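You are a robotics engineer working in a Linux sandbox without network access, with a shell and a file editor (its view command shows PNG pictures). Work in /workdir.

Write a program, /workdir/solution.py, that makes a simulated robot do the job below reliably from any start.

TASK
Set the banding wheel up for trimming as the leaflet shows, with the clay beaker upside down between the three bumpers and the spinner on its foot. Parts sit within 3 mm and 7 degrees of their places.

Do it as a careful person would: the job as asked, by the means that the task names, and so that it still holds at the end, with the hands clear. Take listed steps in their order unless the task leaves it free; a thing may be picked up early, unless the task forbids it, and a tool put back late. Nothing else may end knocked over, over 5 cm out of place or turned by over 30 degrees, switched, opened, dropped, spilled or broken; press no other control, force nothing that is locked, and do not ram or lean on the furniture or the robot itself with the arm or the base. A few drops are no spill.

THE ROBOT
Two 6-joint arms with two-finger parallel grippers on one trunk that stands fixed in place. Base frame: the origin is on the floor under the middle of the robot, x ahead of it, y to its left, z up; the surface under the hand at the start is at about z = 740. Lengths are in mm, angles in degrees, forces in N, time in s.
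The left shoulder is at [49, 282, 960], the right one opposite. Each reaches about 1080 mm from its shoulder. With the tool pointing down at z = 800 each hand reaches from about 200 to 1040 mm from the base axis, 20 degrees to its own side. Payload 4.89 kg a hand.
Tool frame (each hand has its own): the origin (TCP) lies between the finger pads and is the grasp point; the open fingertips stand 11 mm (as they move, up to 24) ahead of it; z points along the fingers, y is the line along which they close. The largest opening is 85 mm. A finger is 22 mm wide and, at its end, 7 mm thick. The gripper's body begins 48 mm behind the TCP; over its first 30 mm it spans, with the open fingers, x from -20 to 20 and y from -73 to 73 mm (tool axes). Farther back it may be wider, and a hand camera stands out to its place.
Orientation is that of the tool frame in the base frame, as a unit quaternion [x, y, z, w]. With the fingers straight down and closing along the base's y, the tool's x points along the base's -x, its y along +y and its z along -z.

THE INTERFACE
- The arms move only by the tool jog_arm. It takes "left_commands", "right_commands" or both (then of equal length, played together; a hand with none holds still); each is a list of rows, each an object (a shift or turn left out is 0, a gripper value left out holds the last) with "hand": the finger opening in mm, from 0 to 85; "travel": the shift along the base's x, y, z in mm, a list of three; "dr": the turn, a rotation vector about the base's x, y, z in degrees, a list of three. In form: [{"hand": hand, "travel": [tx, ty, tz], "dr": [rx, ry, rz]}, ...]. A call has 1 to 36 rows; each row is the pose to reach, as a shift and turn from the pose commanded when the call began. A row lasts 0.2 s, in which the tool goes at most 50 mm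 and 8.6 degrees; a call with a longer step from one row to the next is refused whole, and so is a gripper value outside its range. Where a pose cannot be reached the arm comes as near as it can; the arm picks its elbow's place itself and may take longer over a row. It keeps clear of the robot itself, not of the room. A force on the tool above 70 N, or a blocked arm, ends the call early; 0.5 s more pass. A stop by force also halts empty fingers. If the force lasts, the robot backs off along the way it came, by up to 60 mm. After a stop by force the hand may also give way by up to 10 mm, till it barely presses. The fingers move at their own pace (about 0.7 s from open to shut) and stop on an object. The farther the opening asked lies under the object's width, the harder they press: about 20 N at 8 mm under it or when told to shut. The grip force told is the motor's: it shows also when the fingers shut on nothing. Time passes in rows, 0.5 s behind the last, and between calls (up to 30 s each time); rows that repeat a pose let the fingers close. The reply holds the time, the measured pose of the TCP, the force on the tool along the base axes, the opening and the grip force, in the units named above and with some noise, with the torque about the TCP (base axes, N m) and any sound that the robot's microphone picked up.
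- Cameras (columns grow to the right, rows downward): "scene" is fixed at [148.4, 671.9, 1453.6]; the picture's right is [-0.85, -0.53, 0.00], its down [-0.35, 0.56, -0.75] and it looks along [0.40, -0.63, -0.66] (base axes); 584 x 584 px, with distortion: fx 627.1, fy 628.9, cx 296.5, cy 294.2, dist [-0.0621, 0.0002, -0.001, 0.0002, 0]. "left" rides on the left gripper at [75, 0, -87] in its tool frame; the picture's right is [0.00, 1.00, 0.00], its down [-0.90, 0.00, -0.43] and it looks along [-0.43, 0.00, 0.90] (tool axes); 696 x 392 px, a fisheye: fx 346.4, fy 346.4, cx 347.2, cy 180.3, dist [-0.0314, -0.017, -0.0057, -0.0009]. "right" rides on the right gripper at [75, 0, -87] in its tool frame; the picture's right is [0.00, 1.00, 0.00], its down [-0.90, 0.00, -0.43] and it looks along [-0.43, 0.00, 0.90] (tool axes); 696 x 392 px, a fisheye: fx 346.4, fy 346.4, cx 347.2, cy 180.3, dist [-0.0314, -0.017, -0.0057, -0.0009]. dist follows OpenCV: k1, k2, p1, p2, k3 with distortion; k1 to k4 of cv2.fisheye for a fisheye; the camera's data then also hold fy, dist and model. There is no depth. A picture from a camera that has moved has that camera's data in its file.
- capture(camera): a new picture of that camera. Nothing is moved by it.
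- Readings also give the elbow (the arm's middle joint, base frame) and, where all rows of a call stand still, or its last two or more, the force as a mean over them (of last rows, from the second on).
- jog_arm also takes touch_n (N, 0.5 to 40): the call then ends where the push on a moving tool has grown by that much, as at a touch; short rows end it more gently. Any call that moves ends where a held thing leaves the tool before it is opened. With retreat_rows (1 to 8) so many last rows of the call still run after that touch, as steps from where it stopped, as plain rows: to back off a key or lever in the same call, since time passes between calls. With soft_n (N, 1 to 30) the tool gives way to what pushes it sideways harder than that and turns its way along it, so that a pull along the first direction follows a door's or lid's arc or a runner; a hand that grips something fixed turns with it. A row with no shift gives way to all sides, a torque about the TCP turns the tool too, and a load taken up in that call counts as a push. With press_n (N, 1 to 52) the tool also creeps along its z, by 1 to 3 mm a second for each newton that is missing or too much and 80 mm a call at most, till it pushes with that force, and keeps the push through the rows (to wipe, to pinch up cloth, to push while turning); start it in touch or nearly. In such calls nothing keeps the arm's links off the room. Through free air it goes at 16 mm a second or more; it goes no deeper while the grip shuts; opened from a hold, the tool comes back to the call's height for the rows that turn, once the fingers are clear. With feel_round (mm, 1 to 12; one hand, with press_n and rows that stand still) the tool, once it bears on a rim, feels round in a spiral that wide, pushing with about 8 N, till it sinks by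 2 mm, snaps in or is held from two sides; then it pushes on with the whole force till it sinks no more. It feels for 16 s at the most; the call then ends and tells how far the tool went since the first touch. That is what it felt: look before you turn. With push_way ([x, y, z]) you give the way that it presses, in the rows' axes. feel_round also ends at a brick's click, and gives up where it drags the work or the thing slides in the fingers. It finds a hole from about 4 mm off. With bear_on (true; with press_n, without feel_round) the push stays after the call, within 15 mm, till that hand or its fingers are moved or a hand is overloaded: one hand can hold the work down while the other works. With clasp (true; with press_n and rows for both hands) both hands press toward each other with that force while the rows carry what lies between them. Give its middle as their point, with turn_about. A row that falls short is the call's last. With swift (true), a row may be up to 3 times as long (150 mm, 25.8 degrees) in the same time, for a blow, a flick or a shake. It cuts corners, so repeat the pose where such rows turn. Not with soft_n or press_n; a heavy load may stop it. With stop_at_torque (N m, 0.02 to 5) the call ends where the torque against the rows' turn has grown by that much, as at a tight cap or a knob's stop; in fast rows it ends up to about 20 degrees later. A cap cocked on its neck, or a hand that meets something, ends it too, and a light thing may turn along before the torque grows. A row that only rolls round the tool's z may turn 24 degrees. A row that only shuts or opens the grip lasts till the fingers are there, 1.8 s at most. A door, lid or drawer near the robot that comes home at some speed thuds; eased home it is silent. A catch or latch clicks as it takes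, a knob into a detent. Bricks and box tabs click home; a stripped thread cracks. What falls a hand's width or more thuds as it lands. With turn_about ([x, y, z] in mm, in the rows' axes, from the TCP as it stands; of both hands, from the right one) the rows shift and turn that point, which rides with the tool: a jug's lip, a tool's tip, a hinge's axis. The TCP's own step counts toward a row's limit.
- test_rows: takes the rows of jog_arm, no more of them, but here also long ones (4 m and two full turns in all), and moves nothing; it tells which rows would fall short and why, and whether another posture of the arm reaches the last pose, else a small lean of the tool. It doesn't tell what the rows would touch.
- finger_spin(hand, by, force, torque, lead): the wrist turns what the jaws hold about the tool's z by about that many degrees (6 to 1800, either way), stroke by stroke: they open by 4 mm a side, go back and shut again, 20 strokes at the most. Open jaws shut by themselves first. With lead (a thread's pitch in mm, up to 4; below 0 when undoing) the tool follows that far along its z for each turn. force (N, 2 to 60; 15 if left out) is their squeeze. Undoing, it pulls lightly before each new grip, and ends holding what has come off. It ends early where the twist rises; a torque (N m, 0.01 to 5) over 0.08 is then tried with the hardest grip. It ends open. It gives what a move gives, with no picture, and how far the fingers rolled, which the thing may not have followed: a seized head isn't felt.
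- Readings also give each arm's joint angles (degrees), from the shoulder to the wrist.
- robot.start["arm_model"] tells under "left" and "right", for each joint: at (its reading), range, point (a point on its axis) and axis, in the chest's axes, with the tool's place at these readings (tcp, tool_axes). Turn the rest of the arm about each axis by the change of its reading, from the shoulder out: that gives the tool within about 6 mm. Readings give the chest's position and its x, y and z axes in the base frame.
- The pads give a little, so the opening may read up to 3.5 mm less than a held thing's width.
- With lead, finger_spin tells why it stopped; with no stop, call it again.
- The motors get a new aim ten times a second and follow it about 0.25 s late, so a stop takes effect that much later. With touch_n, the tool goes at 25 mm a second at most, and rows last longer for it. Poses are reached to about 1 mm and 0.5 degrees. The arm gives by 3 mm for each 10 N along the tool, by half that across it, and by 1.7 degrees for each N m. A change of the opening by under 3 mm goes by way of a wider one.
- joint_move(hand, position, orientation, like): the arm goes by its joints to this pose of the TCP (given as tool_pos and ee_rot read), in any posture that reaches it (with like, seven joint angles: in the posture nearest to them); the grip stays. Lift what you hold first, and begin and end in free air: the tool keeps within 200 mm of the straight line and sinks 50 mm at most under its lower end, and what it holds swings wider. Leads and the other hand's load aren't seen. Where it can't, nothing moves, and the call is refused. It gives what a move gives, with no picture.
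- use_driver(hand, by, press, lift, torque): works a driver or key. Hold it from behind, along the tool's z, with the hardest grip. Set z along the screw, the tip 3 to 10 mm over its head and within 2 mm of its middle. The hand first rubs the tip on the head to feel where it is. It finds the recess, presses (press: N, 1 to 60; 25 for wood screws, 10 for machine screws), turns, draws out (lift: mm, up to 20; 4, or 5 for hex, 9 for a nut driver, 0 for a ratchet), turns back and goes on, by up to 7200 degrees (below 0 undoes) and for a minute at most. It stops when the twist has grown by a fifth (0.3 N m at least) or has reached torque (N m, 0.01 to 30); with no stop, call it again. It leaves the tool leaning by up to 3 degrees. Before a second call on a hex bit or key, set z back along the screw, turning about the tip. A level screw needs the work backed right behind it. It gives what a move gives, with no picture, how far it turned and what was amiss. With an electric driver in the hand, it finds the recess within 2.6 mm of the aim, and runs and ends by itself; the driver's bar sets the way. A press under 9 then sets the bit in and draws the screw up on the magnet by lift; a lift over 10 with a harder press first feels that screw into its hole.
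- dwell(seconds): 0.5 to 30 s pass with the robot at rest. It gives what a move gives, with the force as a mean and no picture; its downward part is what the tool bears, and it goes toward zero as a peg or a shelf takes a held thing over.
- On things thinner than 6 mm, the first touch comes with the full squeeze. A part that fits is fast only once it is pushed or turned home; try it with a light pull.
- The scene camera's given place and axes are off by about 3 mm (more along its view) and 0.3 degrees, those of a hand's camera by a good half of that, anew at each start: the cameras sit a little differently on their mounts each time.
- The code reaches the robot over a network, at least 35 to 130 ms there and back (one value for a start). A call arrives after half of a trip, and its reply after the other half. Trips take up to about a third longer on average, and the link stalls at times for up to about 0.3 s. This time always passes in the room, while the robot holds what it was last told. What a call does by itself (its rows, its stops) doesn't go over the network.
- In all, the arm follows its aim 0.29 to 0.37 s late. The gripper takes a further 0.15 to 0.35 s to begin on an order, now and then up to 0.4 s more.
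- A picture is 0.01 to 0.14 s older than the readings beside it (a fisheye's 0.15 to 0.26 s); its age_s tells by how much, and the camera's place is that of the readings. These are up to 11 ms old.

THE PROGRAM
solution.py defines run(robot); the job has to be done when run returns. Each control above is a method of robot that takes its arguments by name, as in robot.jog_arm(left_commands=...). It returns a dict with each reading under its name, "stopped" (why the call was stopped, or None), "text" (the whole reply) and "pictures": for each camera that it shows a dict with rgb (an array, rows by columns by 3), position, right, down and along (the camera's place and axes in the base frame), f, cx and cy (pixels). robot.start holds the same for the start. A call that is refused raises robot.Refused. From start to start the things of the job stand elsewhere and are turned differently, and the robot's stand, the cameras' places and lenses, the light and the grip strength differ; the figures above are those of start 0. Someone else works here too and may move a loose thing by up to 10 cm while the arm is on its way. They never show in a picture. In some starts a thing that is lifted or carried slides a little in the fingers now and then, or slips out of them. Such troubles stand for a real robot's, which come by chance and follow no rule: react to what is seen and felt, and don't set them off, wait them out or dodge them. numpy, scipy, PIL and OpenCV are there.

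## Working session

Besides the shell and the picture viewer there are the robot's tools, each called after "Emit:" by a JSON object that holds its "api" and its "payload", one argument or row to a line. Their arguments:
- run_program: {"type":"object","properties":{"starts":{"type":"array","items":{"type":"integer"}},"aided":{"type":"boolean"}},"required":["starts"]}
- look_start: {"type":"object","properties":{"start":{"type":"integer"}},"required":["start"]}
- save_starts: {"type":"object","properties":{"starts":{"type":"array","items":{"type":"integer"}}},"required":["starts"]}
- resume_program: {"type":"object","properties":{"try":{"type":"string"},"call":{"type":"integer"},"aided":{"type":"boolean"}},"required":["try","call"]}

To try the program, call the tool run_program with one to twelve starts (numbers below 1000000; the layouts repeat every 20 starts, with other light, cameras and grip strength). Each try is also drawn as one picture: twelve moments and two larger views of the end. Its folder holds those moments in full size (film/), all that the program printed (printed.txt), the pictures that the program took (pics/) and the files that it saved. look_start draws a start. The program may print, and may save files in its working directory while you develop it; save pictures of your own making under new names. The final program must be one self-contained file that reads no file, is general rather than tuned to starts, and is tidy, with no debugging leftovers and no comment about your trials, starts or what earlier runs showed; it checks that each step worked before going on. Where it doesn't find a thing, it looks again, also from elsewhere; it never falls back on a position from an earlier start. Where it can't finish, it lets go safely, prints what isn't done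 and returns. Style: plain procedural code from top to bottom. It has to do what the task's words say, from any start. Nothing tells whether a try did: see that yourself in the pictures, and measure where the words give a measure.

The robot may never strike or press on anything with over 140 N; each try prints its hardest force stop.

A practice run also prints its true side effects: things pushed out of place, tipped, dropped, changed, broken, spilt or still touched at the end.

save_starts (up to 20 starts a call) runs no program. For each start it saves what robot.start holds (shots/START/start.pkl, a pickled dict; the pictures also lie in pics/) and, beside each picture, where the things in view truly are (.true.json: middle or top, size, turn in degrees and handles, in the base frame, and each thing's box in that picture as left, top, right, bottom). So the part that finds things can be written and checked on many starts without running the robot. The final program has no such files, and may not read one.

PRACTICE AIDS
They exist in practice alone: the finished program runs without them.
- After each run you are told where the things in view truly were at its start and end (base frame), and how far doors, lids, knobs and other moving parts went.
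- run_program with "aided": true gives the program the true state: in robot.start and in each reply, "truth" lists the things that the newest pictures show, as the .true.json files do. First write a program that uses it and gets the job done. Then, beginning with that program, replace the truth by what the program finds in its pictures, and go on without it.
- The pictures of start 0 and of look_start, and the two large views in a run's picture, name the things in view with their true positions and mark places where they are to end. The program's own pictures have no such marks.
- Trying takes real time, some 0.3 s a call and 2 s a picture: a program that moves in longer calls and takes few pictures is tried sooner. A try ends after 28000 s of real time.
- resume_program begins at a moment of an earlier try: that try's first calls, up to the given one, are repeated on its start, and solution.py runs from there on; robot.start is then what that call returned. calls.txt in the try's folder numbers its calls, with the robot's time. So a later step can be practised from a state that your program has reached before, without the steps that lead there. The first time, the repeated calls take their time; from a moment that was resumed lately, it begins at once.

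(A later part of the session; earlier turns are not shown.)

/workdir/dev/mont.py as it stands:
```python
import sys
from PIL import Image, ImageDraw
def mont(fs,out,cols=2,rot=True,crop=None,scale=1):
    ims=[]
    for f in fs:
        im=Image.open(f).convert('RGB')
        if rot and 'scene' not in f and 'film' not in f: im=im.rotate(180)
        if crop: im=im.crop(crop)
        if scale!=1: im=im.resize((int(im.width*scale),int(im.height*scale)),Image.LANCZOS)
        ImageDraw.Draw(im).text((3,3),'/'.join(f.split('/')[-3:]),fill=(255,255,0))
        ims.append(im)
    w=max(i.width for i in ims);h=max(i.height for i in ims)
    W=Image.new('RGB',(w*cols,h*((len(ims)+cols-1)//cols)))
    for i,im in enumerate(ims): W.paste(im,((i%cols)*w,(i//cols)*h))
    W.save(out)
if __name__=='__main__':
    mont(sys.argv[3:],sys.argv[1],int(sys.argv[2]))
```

View /tmp/a.png

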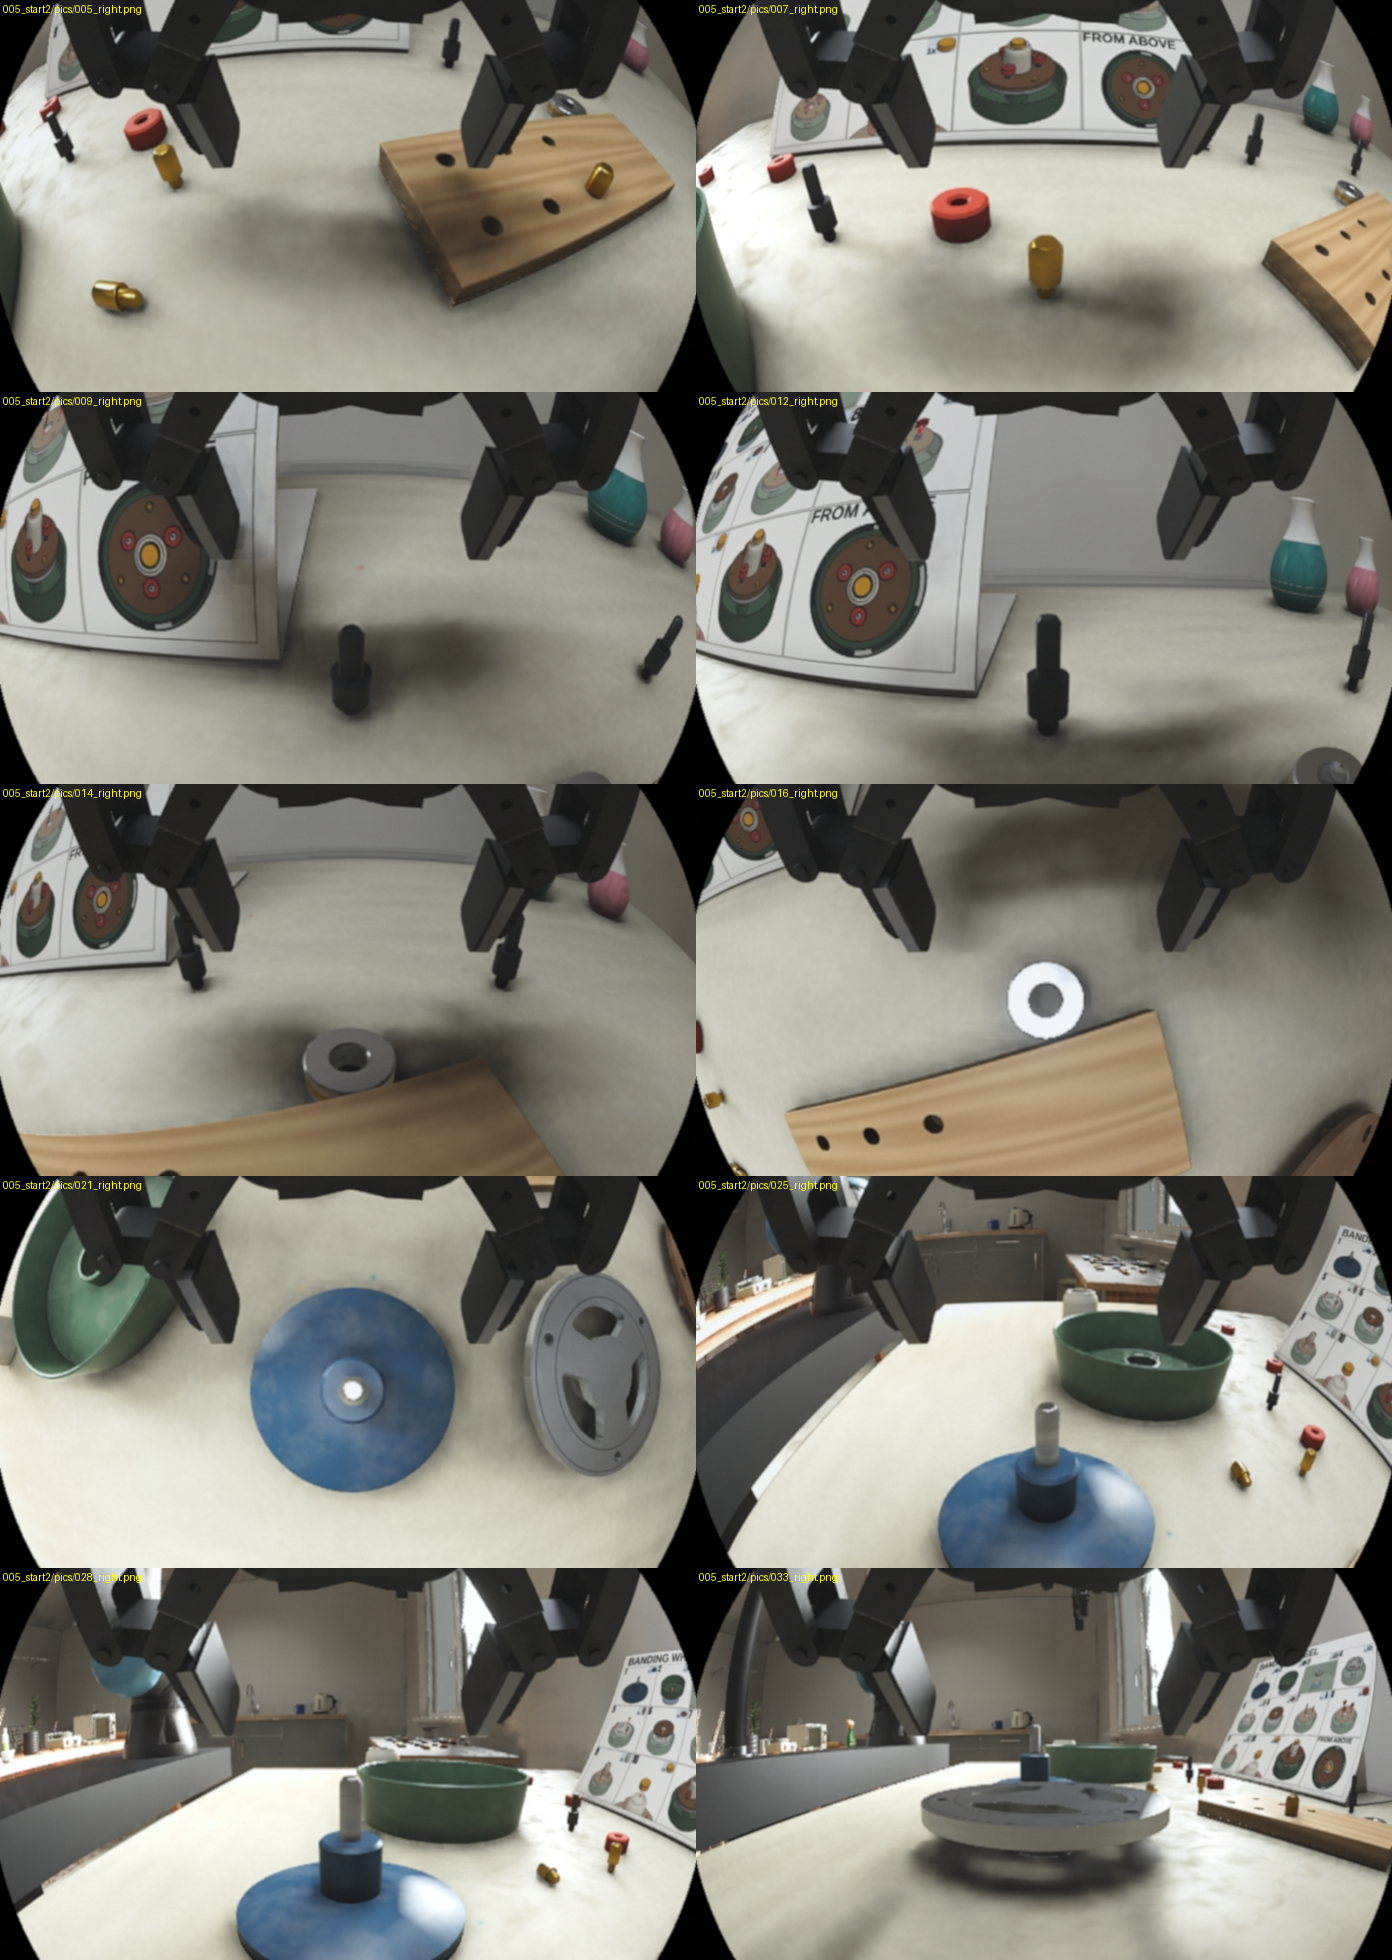

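```bash
cd /workdir; cat > dev/geo.py <<'E'
import numpy as np, cv2, json
from PIL import Image
def load(f):
    f=f[:-4] if f.endswith('.png') else f
    c=json.load(open(f+'.json'))
    for k in('position','right','down','along','dist'): c[k]=np.array(c[k],float)
    c['rgb']=np.array(Image.open(f+'.png').convert('RGB'))
    return c
def axes(c): return np.array([c['right'],c['down'],c['along']])
def proj(c,P):
    Q=(np.asarray(P,float)-c['position'])@axes(c).T
    x,y,z=Q[...,0],Q[...,1],Q[...,2]
    k=c['dist']
    if c['model']=='fisheye':
        r=np.hypot(x,y)+1e-9; t=np.arctan2(r,z); t2=t*t
        td=t*(1+t2*(k[0]+t2*(k[1]+t2*(k[2]+t2*k[3]))))
        return np.stack([c['cx']+c['f']*td*x/r,c['cy']+c['fy']*td*y/r],-1)
    x=x/z;y=y/z;r2=x*x+y*y;d=1+r2*(k[0]+r2*(k[1]+r2*k[4]))
    return np.stack([c['cx']+c['f']*(x*d+2*k[2]*x*y+k[3]*(r2+2*x*x)),c['cy']+c['fy']*(y*d+k[2]*(r2+2*y*y)+2*k[3]*x*y)],-1)
def ray(c,uv):
    uv=np.asarray(uv,float); x=(uv[...,0]-c['cx'])/c['f']; y=(uv[...,1]-c['cy'])/c['fy']; k=c['dist']
    td=np.hypot(x,y)+1e-9; t=td.copy()
    for _ in range(12):
        t2=t*t; t=td/(1+t2*(k[0]+t2*(k[1]+t2*(k[2]+t2*k[3]))))
    return np.stack([np.sin(t)*x/td,np.sin(t)*y/td,np.cos(t)],-1)@axes(c)
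def onz(c,uv,z):
    d=ray(c,uv); return c['position']+d*((z-c['position'][2])/d[...,2])[...,None]
def topview(c,ctr,z,half,s):
    g=np.arange(-half*s,half*s+1)/s
    X,Y=np.meshgrid(g,g)
    P=np.stack([ctr[0]+X,ctr[1]-Y,np.full_like(X,z)],-1)
    uv=proj(c,P).astype(np.float32)
    return cv2.remap(c['rgb'],uv[...,0],uv[...,1],cv2.INTER_CUBIC)
def sideview(c,ctr,z0,z1,half,s):
    d=np.array(ctr[:2],float)-c['position'][:2]; d/=np.linalg.norm(d); e=np.array([d[1],-d[0]])
    g=np.arange(-half*s,half*s+1)/s; zz=np.arange(z1*s,z0*s-1,-1)/s
    X,Z=np.meshgrid(g,zz)
    P=np.stack([ctr[0]+X*e[0],ctr[1]+X*e[1],Z],-1)
    uv=proj(c,P).astype(np.float32)
    im=cv2.remap(c['rgb'],uv[...,0],uv[...,1],cv2.INTER_CUBIC)
    for z in range(int(z0),int(z1)+1):
        y=int((z1-z)*s)
        if z%5==0:
            cv2.line(im,(0,y),(12,y),(255,0,255),1); cv2.putText(im,str(z-740),(14,y+4),0,0.4,(255,0,255))
            for x in range(-int(half)//5*5,int(half)+1,5): cv2.circle(im,(int((x+half)*s),y),1,(0,255,255),-1)
    return im
def hcat(ims):
    H=max(i.shape[0] for i in ims)
    return np.hstack([np.pad(i,((0,H-i.shape[0]),(0,4),(0,0))) for i in ims])
def vcat(ims):
    W=max(i.shape[1] for i in ims)
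    return np.vstack([np.pad(i,((0,4),(0,W-i.shape[1]),(0,0))) for i in ims])
def save(im,f='/tmp/a.png'): Image.fromarray(im).save(f)
E
cd dev; python3 - <<'E'
from geo import *
R='../runs/005_start2/pics/'; Q='../runs/004_start4/pics/'
a=sideview(load(R+'012_right'),[770,-134],735,790,15,9)
b=sideview(load(R+'007_right'),[635,32],735,790,15,9)
c=sideview(load(R+'028_right'),[420,11],730,830,40,5)
d=sideview(load(Q+'044_left'),[578,365],730,830,40,5)
e=sideview(load(Q+'044_left'),[633,180],730,810,110,3)
f=sideview(load(R+'033_right'),[433,-174],725,790,85,4)
save(vcat([hcat([a,b,c,d]),hcat([e,f])]))
E
```

```text
(no output)
```

View /tmp/a.png

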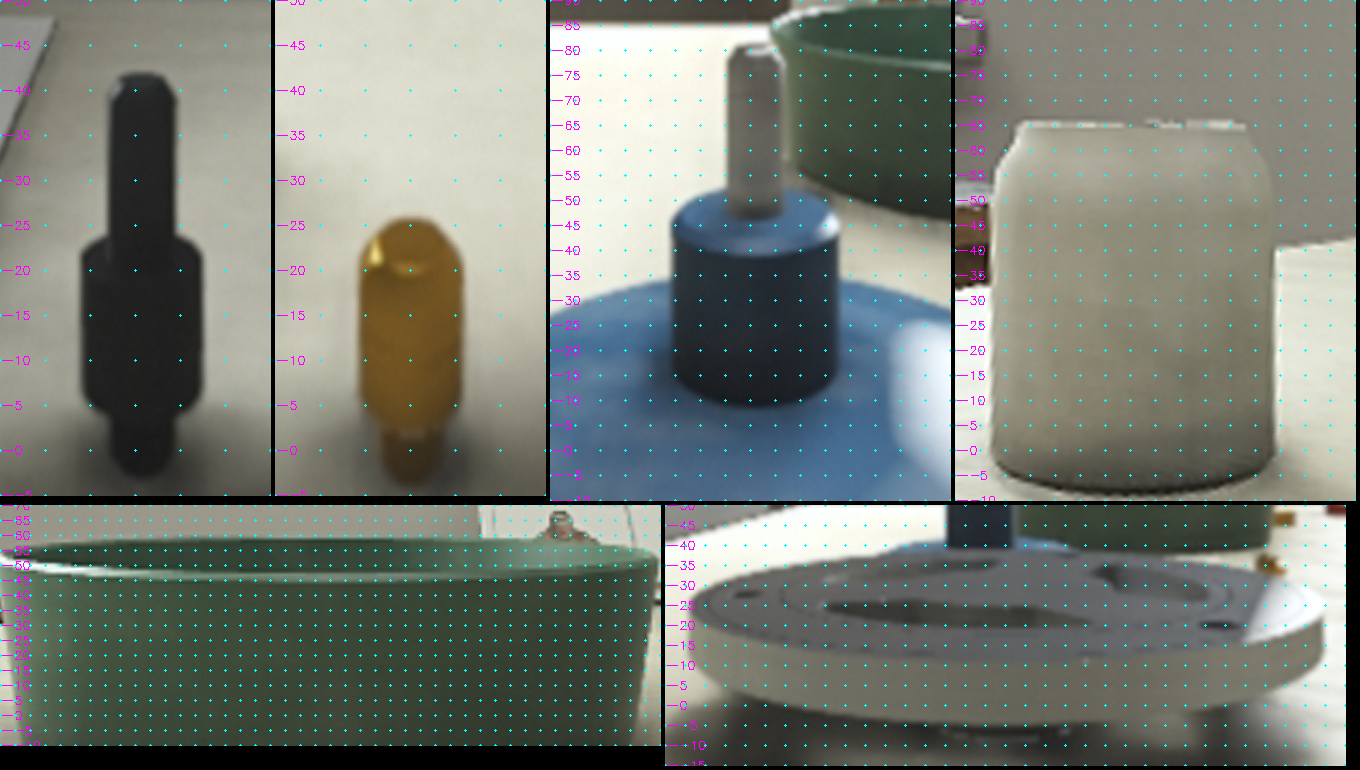

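```bash
cd /workdir/dev; python3 - <<'E'
from geo import *
R='../runs/005_start2/pics/'; Q='../runs/004_start4/pics/'
def grid(im,half,s,step=10):
    for x in range(-(half//step)*step,half+1,step):
        for y in range(-(half//step)*step,half+1,step): cv2.circle(im,(int((x+half)*s),int((y+half)*s)),1,(255,0,255),-1)
    return im
a=grid(topview(load(Q+'029_right'),[665,-247],772,80,4),80,4)
b=grid(topview(load(Q+'006_right'),[625,-483],768,80,4),80,4)
c=grid(topview(load(Q+'039_left'),[633,180],762,30,5),30,5,5)
d=grid(topview(load(Q+'050_left'),[578,365],806,30,5),30,5,5)
e=grid(topview(load(R+'016_right'),[711,-215],752,20,8),20,8,5)
f=grid(topview(load(Q+'057_left'),[850,380],756,20,8),20,8,5)
save(vcat([hcat([a,b]),hcat([c,d,e,f])]))
E
```

```text
(no output)
```

View /tmp/a.png

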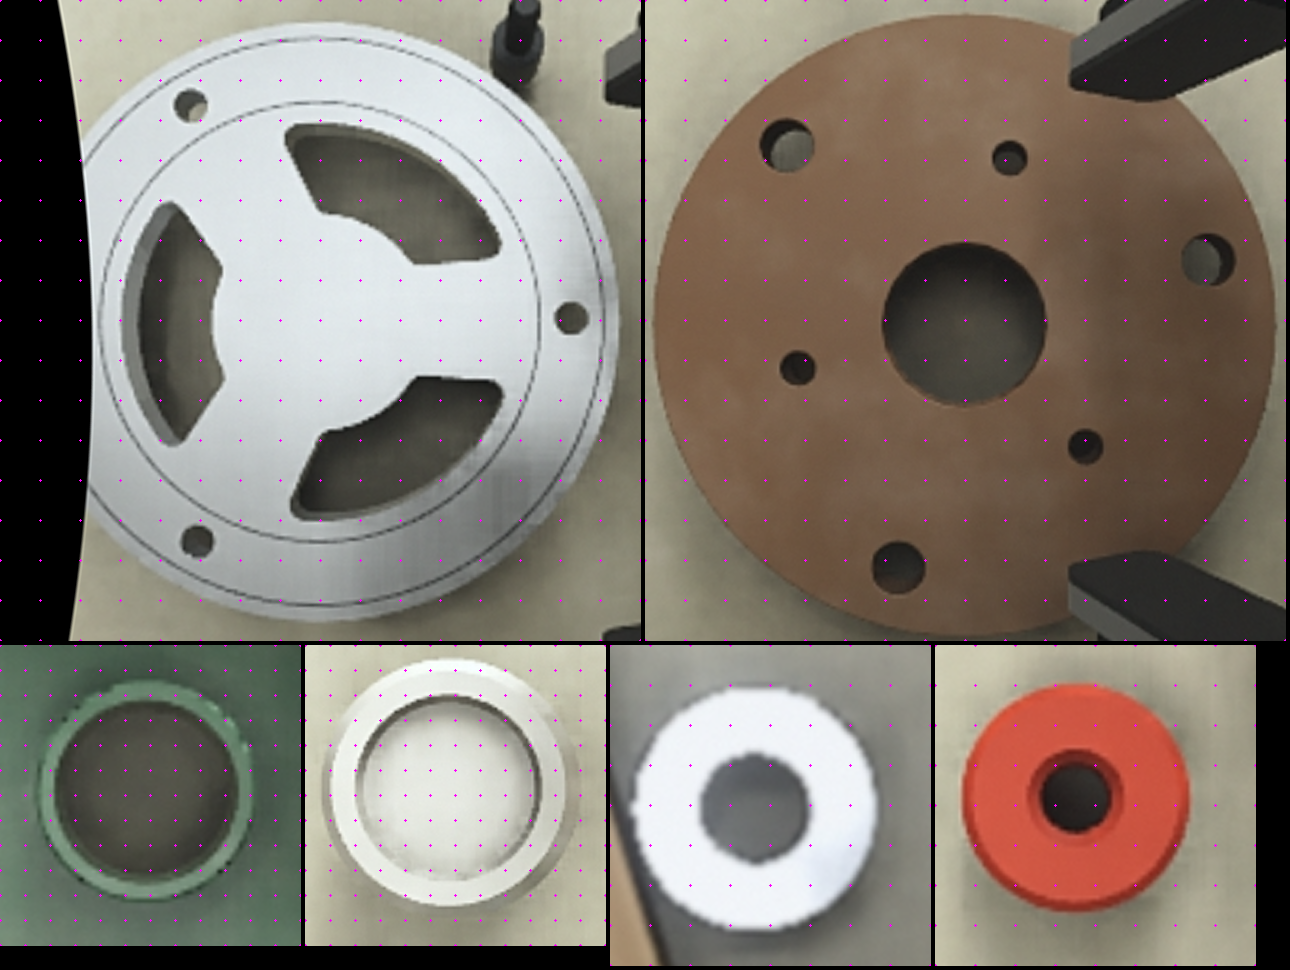

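```bash
cd /workdir
python3 - <<'E'
from PIL import Image
W=Image.new('RGB',(464*4,261*5))
for s in range(20):
    W.paste(Image.open(f'shots/{s}/pics/000_right.png').rotate(180).resize((464,261),Image.LANCZOS),((s%4)*464,(s//4)*261))
W.save('/tmp/a.png')
E
```

```text
(no output)
```

View /tmp/a.png

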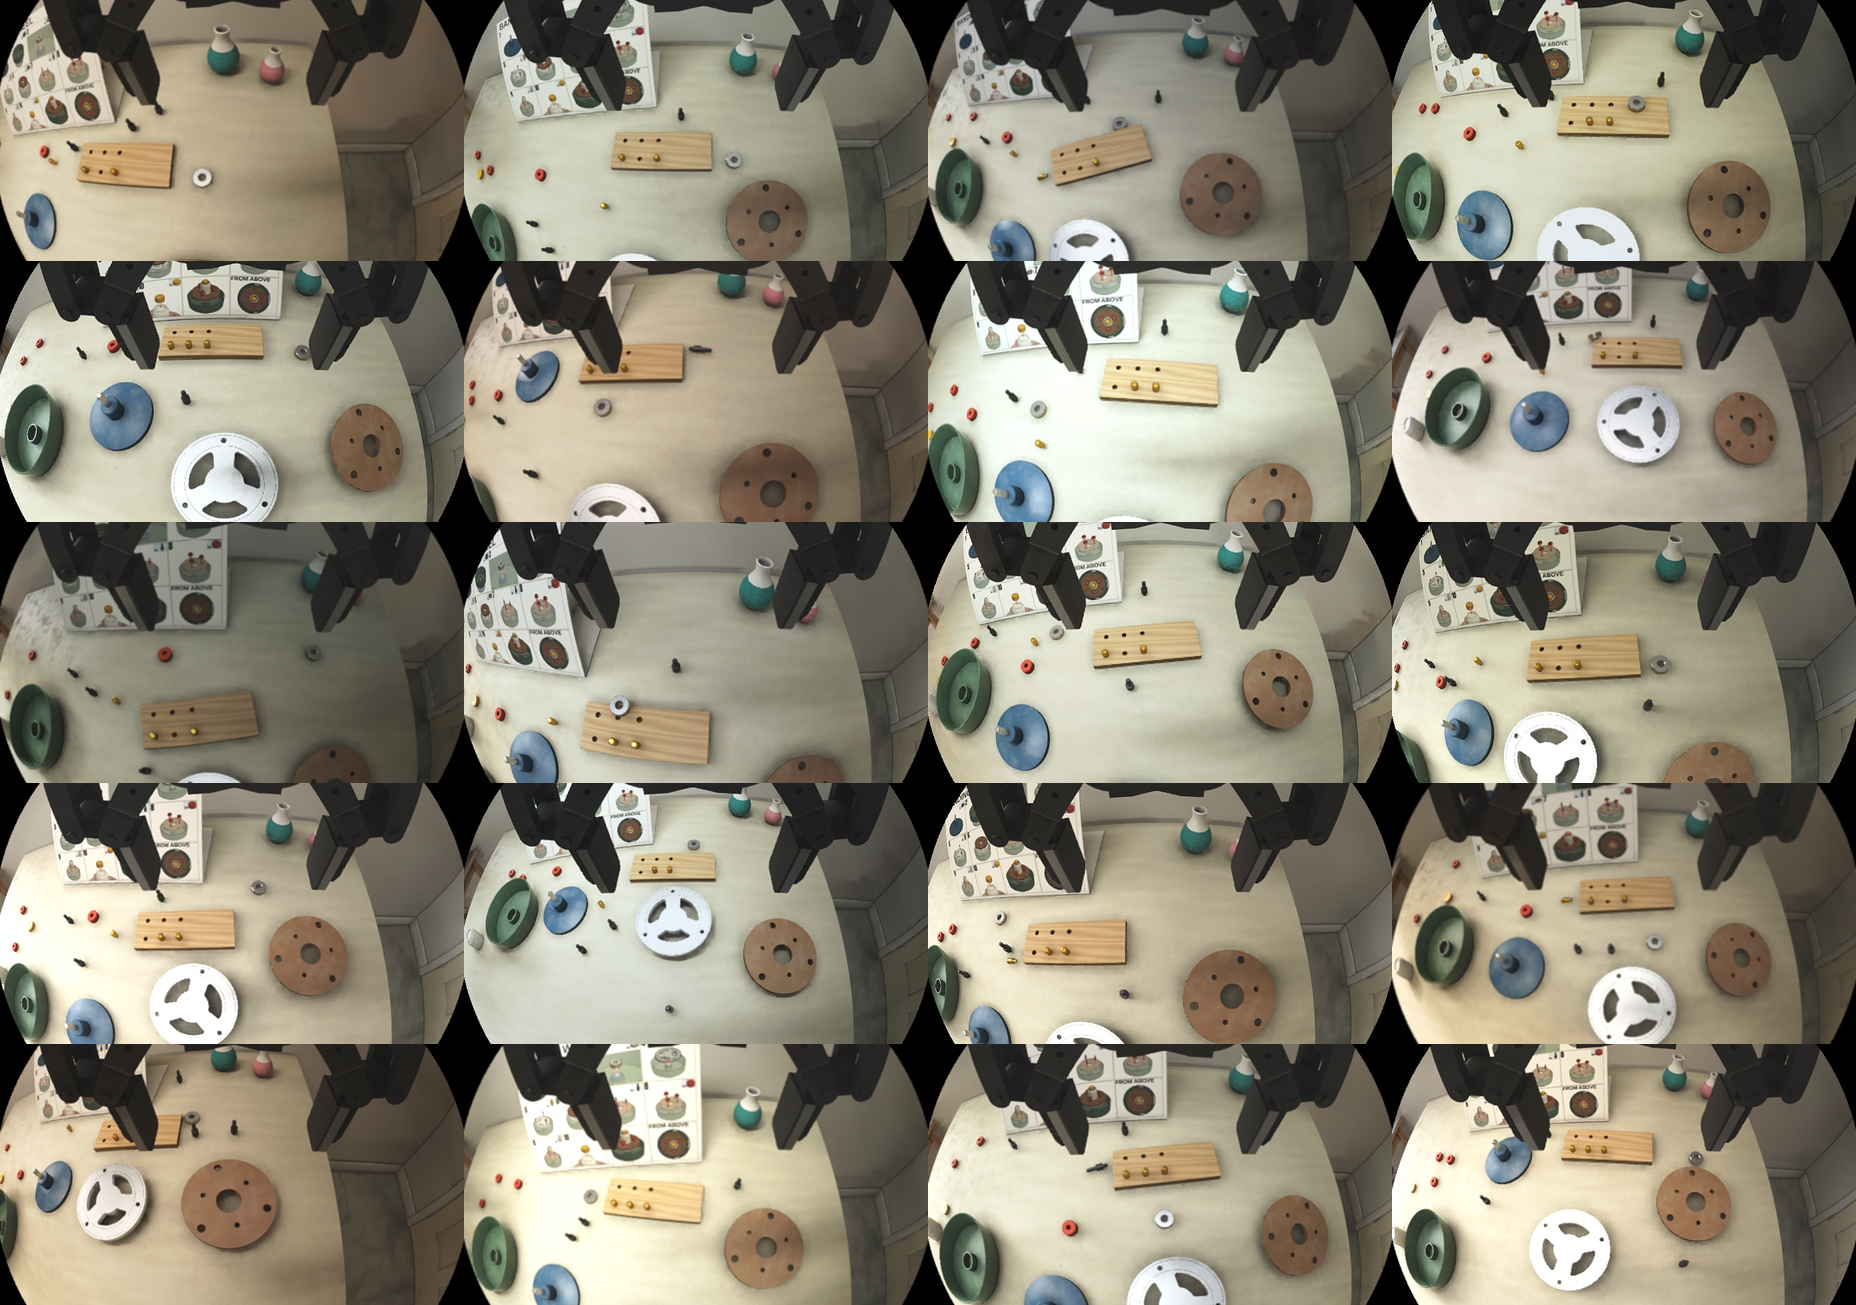

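```bash
cd /workdir; cat > dev/lib.py <<'E'
import numpy as np, cv2, time
from scipy.spatial.transform import Rotation as Rot
DOWN=Rot.from_quat([0,1,0,0])
class St: pass
S=St()
def init(robot):
    S.robot=robot; S.last=robot.start
def pos(h): return np.array(S.last[h+'_tool_pos'],float)
def rot(h): return Rot.from_quat(S.last[h+'_ee_rot'])
def yawrot(a): return Rot.from_euler('z',a,degrees=True)*DOWN
def tip(g): return 11+np.sqrt(57.5**2-(g/2-5.5)**2)-44
def say(tag,h):
    r=S.last
    print(tag,r['clock'],r[h+'_tool_pos'],r[h+'_ee_rot'],'F',r[h+'_contact_force'],'M',r[h+'_moment'],'gap',r[h+'_finger_gap'],r[h+'_finger_force'],r['stopped'] or '', [ (k,v) for k,v in r.items() if k not in S.robot.start and 'joints allow' not in k])
def go(h,p,r=None,hand=None,step=40,hold=2,**kw):
    r=rot(h) if r is None else r
    d=np.array(p,float)-pos(h); rv=np.degrees((r*rot(h).inv()).as_rotvec())
    n=max(1,int(np.ceil(max(np.linalg.norm(d)/step,np.linalg.norm(rv)/8))))
    rows=[]
    for i in list(range(1,n+1))+[n]*hold:
        row={'travel':[float(x) for x in d*i/n],'dr':[float(x) for x in rv*i/n]}
        if hand is not None: row['hand']=hand
        rows.append(row)
    S.last=S.robot.jog_arm(**{h+'_commands':rows},**kw)
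    return S.last
def fine(h,p,r):
    for i in range(3):
        go(h,p,r)
        if np.linalg.norm(pos(h)-p)<0.25: break
def grip(h,g,n=6):
    S.last=S.robot.jog_arm(**{h+'_commands':[{'hand':g}]*n})
def snap(h):
    S.last=S.robot.capture(camera=h); return S.last['pictures'][h]
def truth(name): return [t for t in S.last['truth'] if name in t['name']]
def show(name): print('   ',[(t['centre'],t['yaw'],t['tilt']) for t in truth(name)],name)
E
cat dev/lib.py > solution.py; cat >> solution.py <<'E'
def run(robot):
    init(robot)
    print(robot.capture(camera='scene').keys())
    go('right',[520,-450,1000],DOWN)
    h='left'
    go(h,[450,280,900],DOWN)
    for g in (0,30,56,85):
        go(h,[450,290,775],DOWN,hand=g,hold=4)
        go(h,[450,290,745],step=2,touch_n=3); say('touch %d'%g,h)
        S.last=robot.dwell(seconds=0.5); say('  dwell',h)
    go(h,[450,290,900])
    c=np.array(truth('pan')[0]['centre'])
    go(h,[c[0],c[1],900],DOWN,hand=62); snap(h)
    c=np.array(truth('pan')[0]['centre'])
    go(h,[c[0],c[1],900],DOWN,hand=40)
    go(h,[c[0],c[1],800],DOWN)
    go(h,[c[0],c[1],770],DOWN,step=2,touch_n=2); say('collar top',h)
    go(h,[c[0],c[1],800],DOWN)
    grip(h,60)
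    fine(h,[c[0],c[1],773],DOWN); say('pre',h)
    grip(h,0); say('grip',h); snap(h)
    go(h,[c[0],c[1],880],step=20); say('lift',h); snap(h); show('pan')
    s=np.array(truth('stand')[0]['centre'])
    go(h,[s[0],s[1],880],step=20); snap(h); show('pan'); show('stand')
    s=np.array(truth('stand')[0]['centre'])
    fine(h,[s[0],s[1],875],DOWN); say('over',h)
    go(h,[s[0],s[1],825],step=10); snap(h)
    go(h,[s[0],s[1],770],step=3,touch_n=5); say('down',h); snap(h); show('pan')
    grip(h,60); say('open',h)
    go(h,[s[0],s[1],900]); snap(h); show('pan'); show('stand')
    go(h,[500,400,1000])
    h='right'
    for k in range(2):
        b=np.array(truth('bearing')[0]['centre'])
        go(h,[b[0],b[1],860],DOWN,hand=50); snap(h)
    fine(h,[b[0],b[1],765.5],DOWN); grip(h,0); say('grip bearing',h); snap(h)
    go(h,[b[0],b[1],880],step=20); snap(h); show('bearing')
    s=np.array(truth('stand')[0]['centre'])
    go(h,[s[0],s[1],880],step=25); fine(h,[s[0],s[1],855],DOWN); snap(h); show('bearing')
    go(h,[s[0],s[1],800],step=3,touch_n=4); say('down',h); snap(h); show('bearing')
    grip(h,46); go(h,[s[0],s[1],900]); snap(h); show('bearing')
    for k in range(2):
        t=truth('head')[0]; b=np.array(t['centre'])
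        go(h,[b[0],b[1],880],DOWN,hand=70); snap(h); show('head')
    t=truth('head')[0]; b=np.array(t['centre'])
    a=(t['yaw']+90+60)%120-60   # direction of a spoke
    print('spoke',a)
    R=yawrot(a); u=np.array([np.cos(np.radians(a)),np.sin(np.radians(a)),0])
    p=b+u*12; p[2]=800; go(h,p,R); fine(h,p,R); snap(h)
    p[2]=776; go(h,p,R,step=3,touch_n=3); say('in windows',h); snap(h)
    grip(h,0); say('grip head',h); snap(h); show('head')
    p[2]=880; go(h,p,R,step=15); say('lift',h); snap(h); show('head')
    s=np.array(truth('stand')[0]['centre'])
    p=s+u*12; p[2]=880; go(h,p,R,step=20); snap(h); show('head')
    off=np.array(truth('head')[0]['centre'])-s; p[:2]-=off[:2]; p[2]=866; fine(h,p,R)
    p[2]=820; go(h,p,R,step=3,touch_n=8); say('down',h); snap(h); show('head')
    grip(h,70); p[2]=900; go(h,p,R); snap(h); show('head'); show('bearing'); show('pan')
    S.last=robot.capture(camera='scene')
E
```

```text
(no output)
```

Emit:
{"api": "run_program", "payload": {
  "starts": [4],
  "aided": true
}}

```text
start 4: the program crashed; ended at 31 s after 18 calls; force stops 0; side effects: none; picture: runs/006_start4/film.png
truly, at the start (base frame, mm): wheel stand middle [690.0, -48.0, 781.0], turned -43.0 degrees; splash pan middle [633.0, 180.0, 768.0], turned -96.0 degrees; thrust bearing middle [823.0, -386.0, 746.0], turned -85.0 degrees; banding wheel head middle [579.0, -238.0, 756.0], turned -89.0 degrees; wheel bat middle [625.0, -483.0, 763.0], turned -75.0 degrees; bat pin middle [827.0, -132.0, 758.0], turned -90.0 degrees; centring post middle [827.0, 86.0, 761.0], turned 111.0 degrees; rubber bumper middle [847.0, 8.0, 748.0], turned -90.0 degrees; bat pin middle [827.0, -167.0, 758.0], turned -90.0 degrees; centring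 post middle [845.0, -30.0, 761.0], turned -74.0 degrees; rubber bumper middle [905.0, 320.0, 748.0], turned -15.0 degrees; bat pin middle [827.0, -202.0, 758.0], turned -90.0 degrees; centring post middle [716.0, -172.0, 761.0], turned -125.0 degrees; rubber bumper middle [850.0, 380.0, 748.0], turned -107.0 degrees; clay beaker middle [578.0, 365.0, 773.0], turned -102.0 degrees; trimming spinner middle [689.0, 359.0, 747.0], turned -62.0 degrees
truly, at the end (base frame, mm): wheel stand middle [690.0, -48.0, 781.0], turned -43.0 degrees; splash pan middle [633.0, 180.0, 768.0], turned -96.0 degrees; thrust bearing middle [823.0, -386.0, 746.0], turned -85.0 degrees; banding wheel head middle [579.0, -238.0, 756.0], turned -89.0 degrees; wheel bat middle [625.0, -483.0, 763.0], turned -75.0 degrees; bat pin middle [827.0, -132.0, 758.0], turned -90.0 degrees; centring post middle [827.0, 86.0, 761.0], turned 111.0 degrees; rubber bumper middle [847.0, 8.0, 748.0], turned -90.0 degrees; bat pin middle [827.0, -167.0, 758.0], turned -90.0 degrees; centring post middle [845.0, -30.0, 761.0], turned -74.0 degrees; rubber bumper middle [905.0, 320.0, 748.0], turned -15.0 degrees; bat pin middle [827.0, -202.0, 758.0], turned -90.0 degrees; centring post middle [716.0, -172.0, 761.0], turned -125.0 degrees; rubber bumper middle [850.0, 380.0, 748.0], turned -107.0 degrees; clay beaker middle [578.0, 365.0, 773.0], turned -102.0 degrees; trimming spinner middle [689.0, 359.0, 747.0], turned -62.0 degrees
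8 (left hand): the force on the tool changed by as much as was asked; the commanded pose now lies on the row's line, as far along as the tool got [('stopped in row 8 (left hand)', "the force on the tool changed by as much as was asked; the commanded pose now lies on the row's line, as far along as the tool got")]
  dwell 15.2 [449.9, 290.0, 763.6] [0.0, 1.0, 0.0, 0.001] F [0.4, 0.6, 0.6] M [0.01, 0.01, 0.0] gap 29.9 0.0  [('left_mean force', [-0.3, -0.05, -0.03]), ('right_mean force', [-0.04, -0.08, 0.02])]
touch 56 19.5 [450.7, 289.4, 759.7] [0.0, 1.0, 0.0, 0.001] F [0.8, 0.1, 0.0] M [-0.03, -0.02, -0.02] gap 56.0 0.0 stopped in row 10 (left hand): the force on the tool changed by as much as was asked; the commanded pose now lies on the row's line, as far along as the tool got [('stopped in row 10 (left hand)', "the force on the tool changed by as much as was asked; the commanded pose now lies on the row's line, as far along as the tool got")]
  dwell 20.6 [450.6, 289.4, 759.7] [0.0, 1.0, 0.0, 0.001] F [-0.3, 0.0, 0.2] M [0.01, 0.0, 0.05] gap 56.0 0.1  [('left_mean force', [-0.21, 0.15, 0.41]), ('right_mean force', [0.02, -0.19, -0.15])]
touch 85 25.6 [449.9, 290.2, 751.1] [0.0, 1.0, -0.002, -0.003] F [0.5, 0.2, 1.6] M [0.05, -0.01, -0.01] gap 85.4 0.4 stopped in row 14 (left hand): the force on the tool changed by as much as was asked; the commanded pose now lies on the row's line, as far along as the tool got [('stopped in row 14 (left hand)', "the force on the tool changed by as much as was asked; the commanded pose now lies on the row's line, as far along as the tool got")]
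  dwell 26.7 [449.9, 290.2, 751.1] [0.0, 1.0, -0.002, -0.003] F [0.0, -0.4, 0.5] M [0.03, -0.04, -0.03] gap 84.9 0.0  [('left_mean force', [-0.2, -0.34, 0.91]), ('right_mean force', [0.05, 0.18, -0.06])]
Traceback (most recent call last):
  File "solution.py", line 50, in run
    go(h,[c[0],c[1],900],DOWN,hand=40)
    ~~^^^^^^^^^^^^^^^^^^^^^^^^^^^^^^^^
  File "solution.py", line 17, in go
    d=np.array(p,float)-pos(h); rv=np.degrees((r*rot(h).inv()).as_rotvec())
                        ~~~^^^
  File "solution.py", line 8, in pos
    def pos(h): return np.array(S.last[h+'_tool_pos'],float)
                                ~~~~~~^^^^^^^^^^^^^^^
KeyError: 'left_tool_pos'
```

```bash
cd /workdir; python3 - <<'E'
s=open('dev/lib.py').read()
s=s.replace("S.last=S.robot.capture(camera=h); return S.last['pictures'][h]","r=S.robot.capture(camera=h); S.last=dict(S.last,truth=r.get('truth')); return r['pictures'][h]")
s=s.replace("r['stopped'] or '', [ (k,v) for k,v in r.items() if k not in S.robot.start and 'joints allow' not in k])","(r['stopped'] or '')[:70], [ (k,v) for k,v in r.items() if k not in S.robot.start and 'joints allow' not in k and 'stopped' not in k and not k.startswith({'left':'right','right':'left'}[h])])")
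old=open('dev/lib.py').read()
open('dev/lib.py','w').write(s)
p=open('solution.py').read()[len(old):]
a=p.index("    for g in (0,30"); b=p.index("    go(h,[450,290,900])")
p=p[:a]+p[b:]
open('solution.py','w').write(s+p)
E
```

```text
(no output)
```

Emit:
{"api": "run_program", "payload": {
  "starts": [4],
  "aided": true
}}

```text
start 4: the program ran to its end; ended at 107 s after 78 calls; force stops 0; side effects: none; picture: runs/007_start4/film.png
truly, at the start (base frame, mm): wheel stand middle [690.0, -48.0, 781.0], turned -43.0 degrees; splash pan middle [633.0, 180.0, 768.0], turned -96.0 degrees; thrust bearing middle [823.0, -386.0, 746.0], turned -85.0 degrees; banding wheel head middle [579.0, -238.0, 756.0], turned -89.0 degrees; wheel bat middle [625.0, -483.0, 763.0], turned -75.0 degrees; bat pin middle [827.0, -132.0, 758.0], turned -90.0 degrees; centring post middle [827.0, 86.0, 761.0], turned 111.0 degrees; rubber bumper middle [847.0, 8.0, 748.0], turned -90.0 degrees; bat pin middle [827.0, -167.0, 758.0], turned -90.0 degrees; centring post middle [845.0, -30.0, 761.0], turned -74.0 degrees; rubber bumper middle [905.0, 320.0, 748.0], turned -15.0 degrees; bat pin middle [827.0, -202.0, 758.0], turned -90.0 degrees; centring post middle [716.0, -172.0, 761.0], turned -125.0 degrees; rubber bumper middle [850.0, 380.0, 748.0], turned -107.0 degrees; clay beaker middle [578.0, 365.0, 773.0], turned -102.0 degrees; trimming spinner middle [689.0, 359.0, 747.0], turned -62.0 degrees
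truly, at the end (base frame, mm): wheel stand middle [690.0, -48.0, 781.0], turned -43.0 degrees; splash pan middle [690.0, -48.0, 788.0], turned -96.0 degrees; thrust bearing middle [691.0, -48.0, 796.0], turned -85.0 degrees; banding wheel head middle [690.0, -48.0, 818.0], turned -87.0 degrees; wheel bat middle [625.0, -483.0, 763.0], turned -75.0 degrees; bat pin middle [827.0, -132.0, 758.0], turned -90.0 degrees; centring post middle [827.0, 86.0, 761.0], turned 111.0 degrees; rubber bumper middle [847.0, 8.0, 748.0], turned -90.0 degrees; bat pin middle [827.0, -167.0, 758.0], turned -90.0 degrees; centring post middle [845.0, -30.0, 761.0], turned -74.0 degrees; rubber bumper middle [905.0, 320.0, 748.0], turned -15.0 degrees; bat pin middle [827.0, -202.0, 758.0], turned -90.0 degrees; centring post middle [716.0, -172.0, 761.0], turned -125.0 degrees; rubber bumper middle [850.0, 380.0, 748.0], turned -107.0 degrees; clay beaker middle [578.0, 365.0, 773.0], turned -102.0 degrees; trimming spinner middle [689.0, 359.0, 747.0], turned -62.0 degrees
03, -0.02, 0.0] gap 42.7 31.6  [('left_mean force', [-0.09, 0.09, -1.59])]
    [([632.0, 180.0, 875.0], -96.0, 0)] pan
    [([689.0, -47.0, 877.0], -96.0, 0)] pan
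    [([690.0, -48.0, 781.0], -43.0, 0)] stand
over 34.0 [690.1, -48.0, 874.5] [0.0, 1.0, 0.0, 0.0] F [0.3, -0.9, -2.8] M [0.01, 0.01, -0.02] gap 42.7 31.6  [('left_mean force', [0.06, -0.2, -1.9])]
down 39.4 [689.5, -47.8, 793.2] [0.0, 1.0, 0.0, 0.0] F [-0.3, -0.6, -2.3] M [-0.01, 0.02, -0.01] gap 42.7 31.9 stopped in row 14 (left hand): the force on the tool changed by as muc []
    [([690.0, -48.0, 789.0], -96.0, 0)] pan
open 41.7 [689.5, -47.8, 793.3] [0.0, 1.0, 0.0, 0.0] F [0.6, 0.2, -0.5] M [0.02, 0.0, 0.0] gap 60.4 0.1  [('left_mean force', [-0.02, 0.18, -0.28])]
    [([690.0, -48.0, 788.0], -96.0, 0)] pan
    [([690.0, -48.0, 781.0], -43.0, 0)] stand
grip bearing 57.9 [823.3, -385.7, 765.3] [0.0, 1.0, 0.0, 0.0] F [0.0, 0.0, -0.3] M [-0.02, 0.0, 0.01] gap 31.6 32.0  [('right_mean force', [0.36, 0.02, 0.02])]
    [([822.0, -387.0, 861.0], -85.0, 0)] bearing
    [([690.0, -48.0, 836.0], -85.0, 0)] bearing
down 72.1 [690.6, -48.1, 815.1] [0.0, 1.0, 0.0, 0.0] F [0.6, -0.3, 1.6] M [-0.03, -0.02, 0.02] gap 31.6 32.2 stopped in row 16 (right hand): the force on the tool changed by as mu []
    [([691.0, -48.0, 796.0], -85.0, 0)] bearing
    [([691.0, -48.0, 796.0], -85.0, 0)] bearing
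    [([579.0, -238.0, 756.0], -89.0, 0)] head
    [([579.0, -238.0, 756.0], -89.0, 0)] head
spoke 1.0
in windows 87.5 [590.4, -237.4, 782.0] [-0.008, 1.0, 0.001, 0.002] F [-0.8, 0.6, 1.1] M [-0.01, 0.0, 0.0] gap 70.8 0.6 stopped in row 8 (right hand): the force on the tool changed by as muc []
grip head 90.0 [590.7, -237.4, 784.5] [-0.008, 1.0, 0.0, 0.001] F [-2.2, 0.1, 6.9] M [-0.06, 0.08, 0.02] gap 53.3 31.6  [('right_mean force', [-0.96, -0.05, 5.65])]
    [([579.0, -238.0, 756.0], -87.0, 0)] head
lift 92.6 [589.6, -237.9, 877.8] [-0.008, 1.0, 0.001, 0.002] F [0.6, 0.0, -3.6] M [0.01, -0.04, -0.01] gap 53.3 31.2  [('right_mean force', [-0.22, -0.12, -3.83])]
    [([578.0, -238.0, 849.0], -87.0, 0)] head
    [([690.0, -47.0, 851.0], -87.0, 0)] head
down 102.6 [702.8, -48.5, 846.6] [-0.008, 1.0, 0.001, -0.001] F [-0.1, 0.4, -2.3] M [0.0, -0.03, -0.01] gap 53.3 30.9 stopped in row 10 (right hand): the force on the tool changed by as mu []
    [([690.0, -48.0, 818.0], -87.0, 0)] head
    [([690.0, -48.0, 818.0], -87.0, 0)] head
    [([691.0, -48.0, 796.0], -85.0, 0)] bearing
    [([690.0, -48.0, 788.0], -96.0, 0)] pan
```

```bash
cd /workdir; cat $(ls -d runs/* | tail -1)/printed.txt
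```

```text
dict_keys(['stopped', 'text', 'taken', 'truth', 'pictures'])
collar top 14.2 [634.0, 180.0, 786.2] [0.0, 1.0, 0.0, 0.0] F [0.7, 0.2, 0.2] M [0.0, 0.0, 0.02] gap 40.1 0.1 stopped in row 9 (left hand): the force on the tool changed by as much []
pre 21.8 [633.4, 179.6, 773.0] [0.0, 1.0, 0.0, 0.0] F [-0.5, -0.2, -0.3] M [0.0, 0.01, -0.01] gap 60.3 0.0  [('left_mean force', [0.03, -0.23, -0.06])]
grip 24.3 [633.3, 179.7, 773.1] [0.0, 1.0, 0.0, 0.0] F [-0.3, -0.2, 0.5] M [-0.09, 0.0, 0.0] gap 42.7 31.6  [('left_mean force', [-0.36, -0.08, 0.31])]
lift 26.6 [632.5, 179.8, 880.1] [0.0, 1.0, 0.0, 0.0] F [0.2, -0.6, -2.2] M [0.03, -0.02, 0.0] gap 42.7 31.6  [('left_mean force', [-0.09, 0.09, -1.59])]
    [([632.0, 180.0, 875.0], -96.0, 0)] pan
    [([689.0, -47.0, 877.0], -96.0, 0)] pan
    [([690.0, -48.0, 781.0], -43.0, 0)] stand
over 34.0 [690.1, -48.0, 874.5] [0.0, 1.0, 0.0, 0.0] F [0.3, -0.9, -2.8] M [0.01, 0.01, -0.02] gap 42.7 31.6  [('left_mean force', [0.06, -0.2, -1.9])]
down 39.4 [689.5, -47.8, 793.2] [0.0, 1.0, 0.0, 0.0] F [-0.3, -0.6, -2.3] M [-0.01, 0.02, -0.01] gap 42.7 31.9 stopped in row 14 (left hand): the force on the tool changed by as muc []
    [([690.0, -48.0, 789.0], -96.0, 0)] pan
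open 41.7 [689.5, -47.8, 793.3] [0.0, 1.0, 0.0, 0.0] F [0.6, 0.2, -0.5] M [0.02, 0.0, 0.0] gap 60.4 0.1  [('left_mean force', [-0.02, 0.18, -0.28])]
    [([690.0, -48.0, 788.0], -96.0, 0)] pan
    [([690.0, -48.0, 781.0], -43.0, 0)] stand
grip bearing 57.9 [823.3, -385.7, 765.3] [0.0, 1.0, 0.0, 0.0] F [0.0, 0.0, -0.3] M [-0.02, 0.0, 0.01] gap 31.6 32.0  [('right_mean force', [0.36, 0.02, 0.02])]
    [([822.0, -387.0, 861.0], -85.0, 0)] bearing
    [([690.0, -48.0, 836.0], -85.0, 0)] bearing
down 72.1 [690.6, -48.1, 815.1] [0.0, 1.0, 0.0, 0.0] F [0.6, -0.3, 1.6] M [-0.03, -0.02, 0.02] gap 31.6 32.2 stopped in row 16 (right hand): the force on the tool changed by as mu []
    [([691.0, -48.0, 796.0], -85.0, 0)] bearing
    [([691.0, -48.0, 796.0], -85.0, 0)] bearing
    [([579.0, -238.0, 756.0], -89.0, 0)] head
    [([579.0, -238.0, 756.0], -89.0, 0)] head
spoke 1.0
in windows 87.5 [590.4, -237.4, 782.0] [-0.008, 1.0, 0.001, 0.002] F [-0.8, 0.6, 1.1] M [-0.01, 0.0, 0.0] gap 70.8 0.6 stopped in row 8 (right hand): the force on the tool changed by as muc []
grip head 90.0 [590.7, -237.4, 784.5] [-0.008, 1.0, 0.0, 0.001] F [-2.2, 0.1, 6.9] M [-0.06, 0.08, 0.02] gap 53.3 31.6  [('right_mean force', [-0.96, -0.05, 5.65])]
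    [([579.0, -238.0, 756.0], -87.0, 0)] head
lift 92.6 [589.6, -237.9, 877.8] [-0.008, 1.0, 0.001, 0.002] F [0.6, 0.0, -3.6] M [0.01, -0.04, -0.01] gap 53.3 31.2  [('right_mean force', [-0.22, -0.12, -3.83])]
    [([578.0, -238.0, 849.0], -87.0, 0)] head
    [([690.0, -47.0, 851.0], -87.0, 0)] head
down 102.6 [702.8, -48.5, 846.6] [-0.008, 1.0, 0.001, -0.001] F [-0.1, 0.4, -2.3] M [0.0, -0.03, -0.01] gap 53.3 30.9 stopped in row 10 (right hand): the force on the tool changed by as mu []
    [([690.0, -48.0, 818.0], -87.0, 0)] head
    [([690.0, -48.0, 818.0], -87.0, 0)] head
    [([691.0, -48.0, 796.0], -85.0, 0)] bearing
    [([690.0, -48.0, 788.0], -96.0, 0)] pan
```

```bash
cd /workdir; ls runs/007_start4/pics/*.png | xargs -n1 basename | tr '\n' ' '; python3 dev/mont.py /tmp/a.png 3 $(ls runs/007_start4/pics/*left.png | sed -n '4p;6p;8p') $(ls runs/007_start4/pics/*right.png | sed -n '5,8p;11p;12p;14p;15p;17p')
```

```text
000_left.png 000_right.png 000_scene.png 001_scene.png 007_left.png 020_left.png 022_left.png 025_left.png 031_left.png 033_left.png 037_left.png 041_right.png 043_right.png 049_right.png 052_right.png 058_right.png 061_right.png 064_right.png 067_right.png 069_right.png 075_right.png 077_right.png 080_right.png 082_right.png 085_right.png 091_right.png 094_right.png 095_scene.png 
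```

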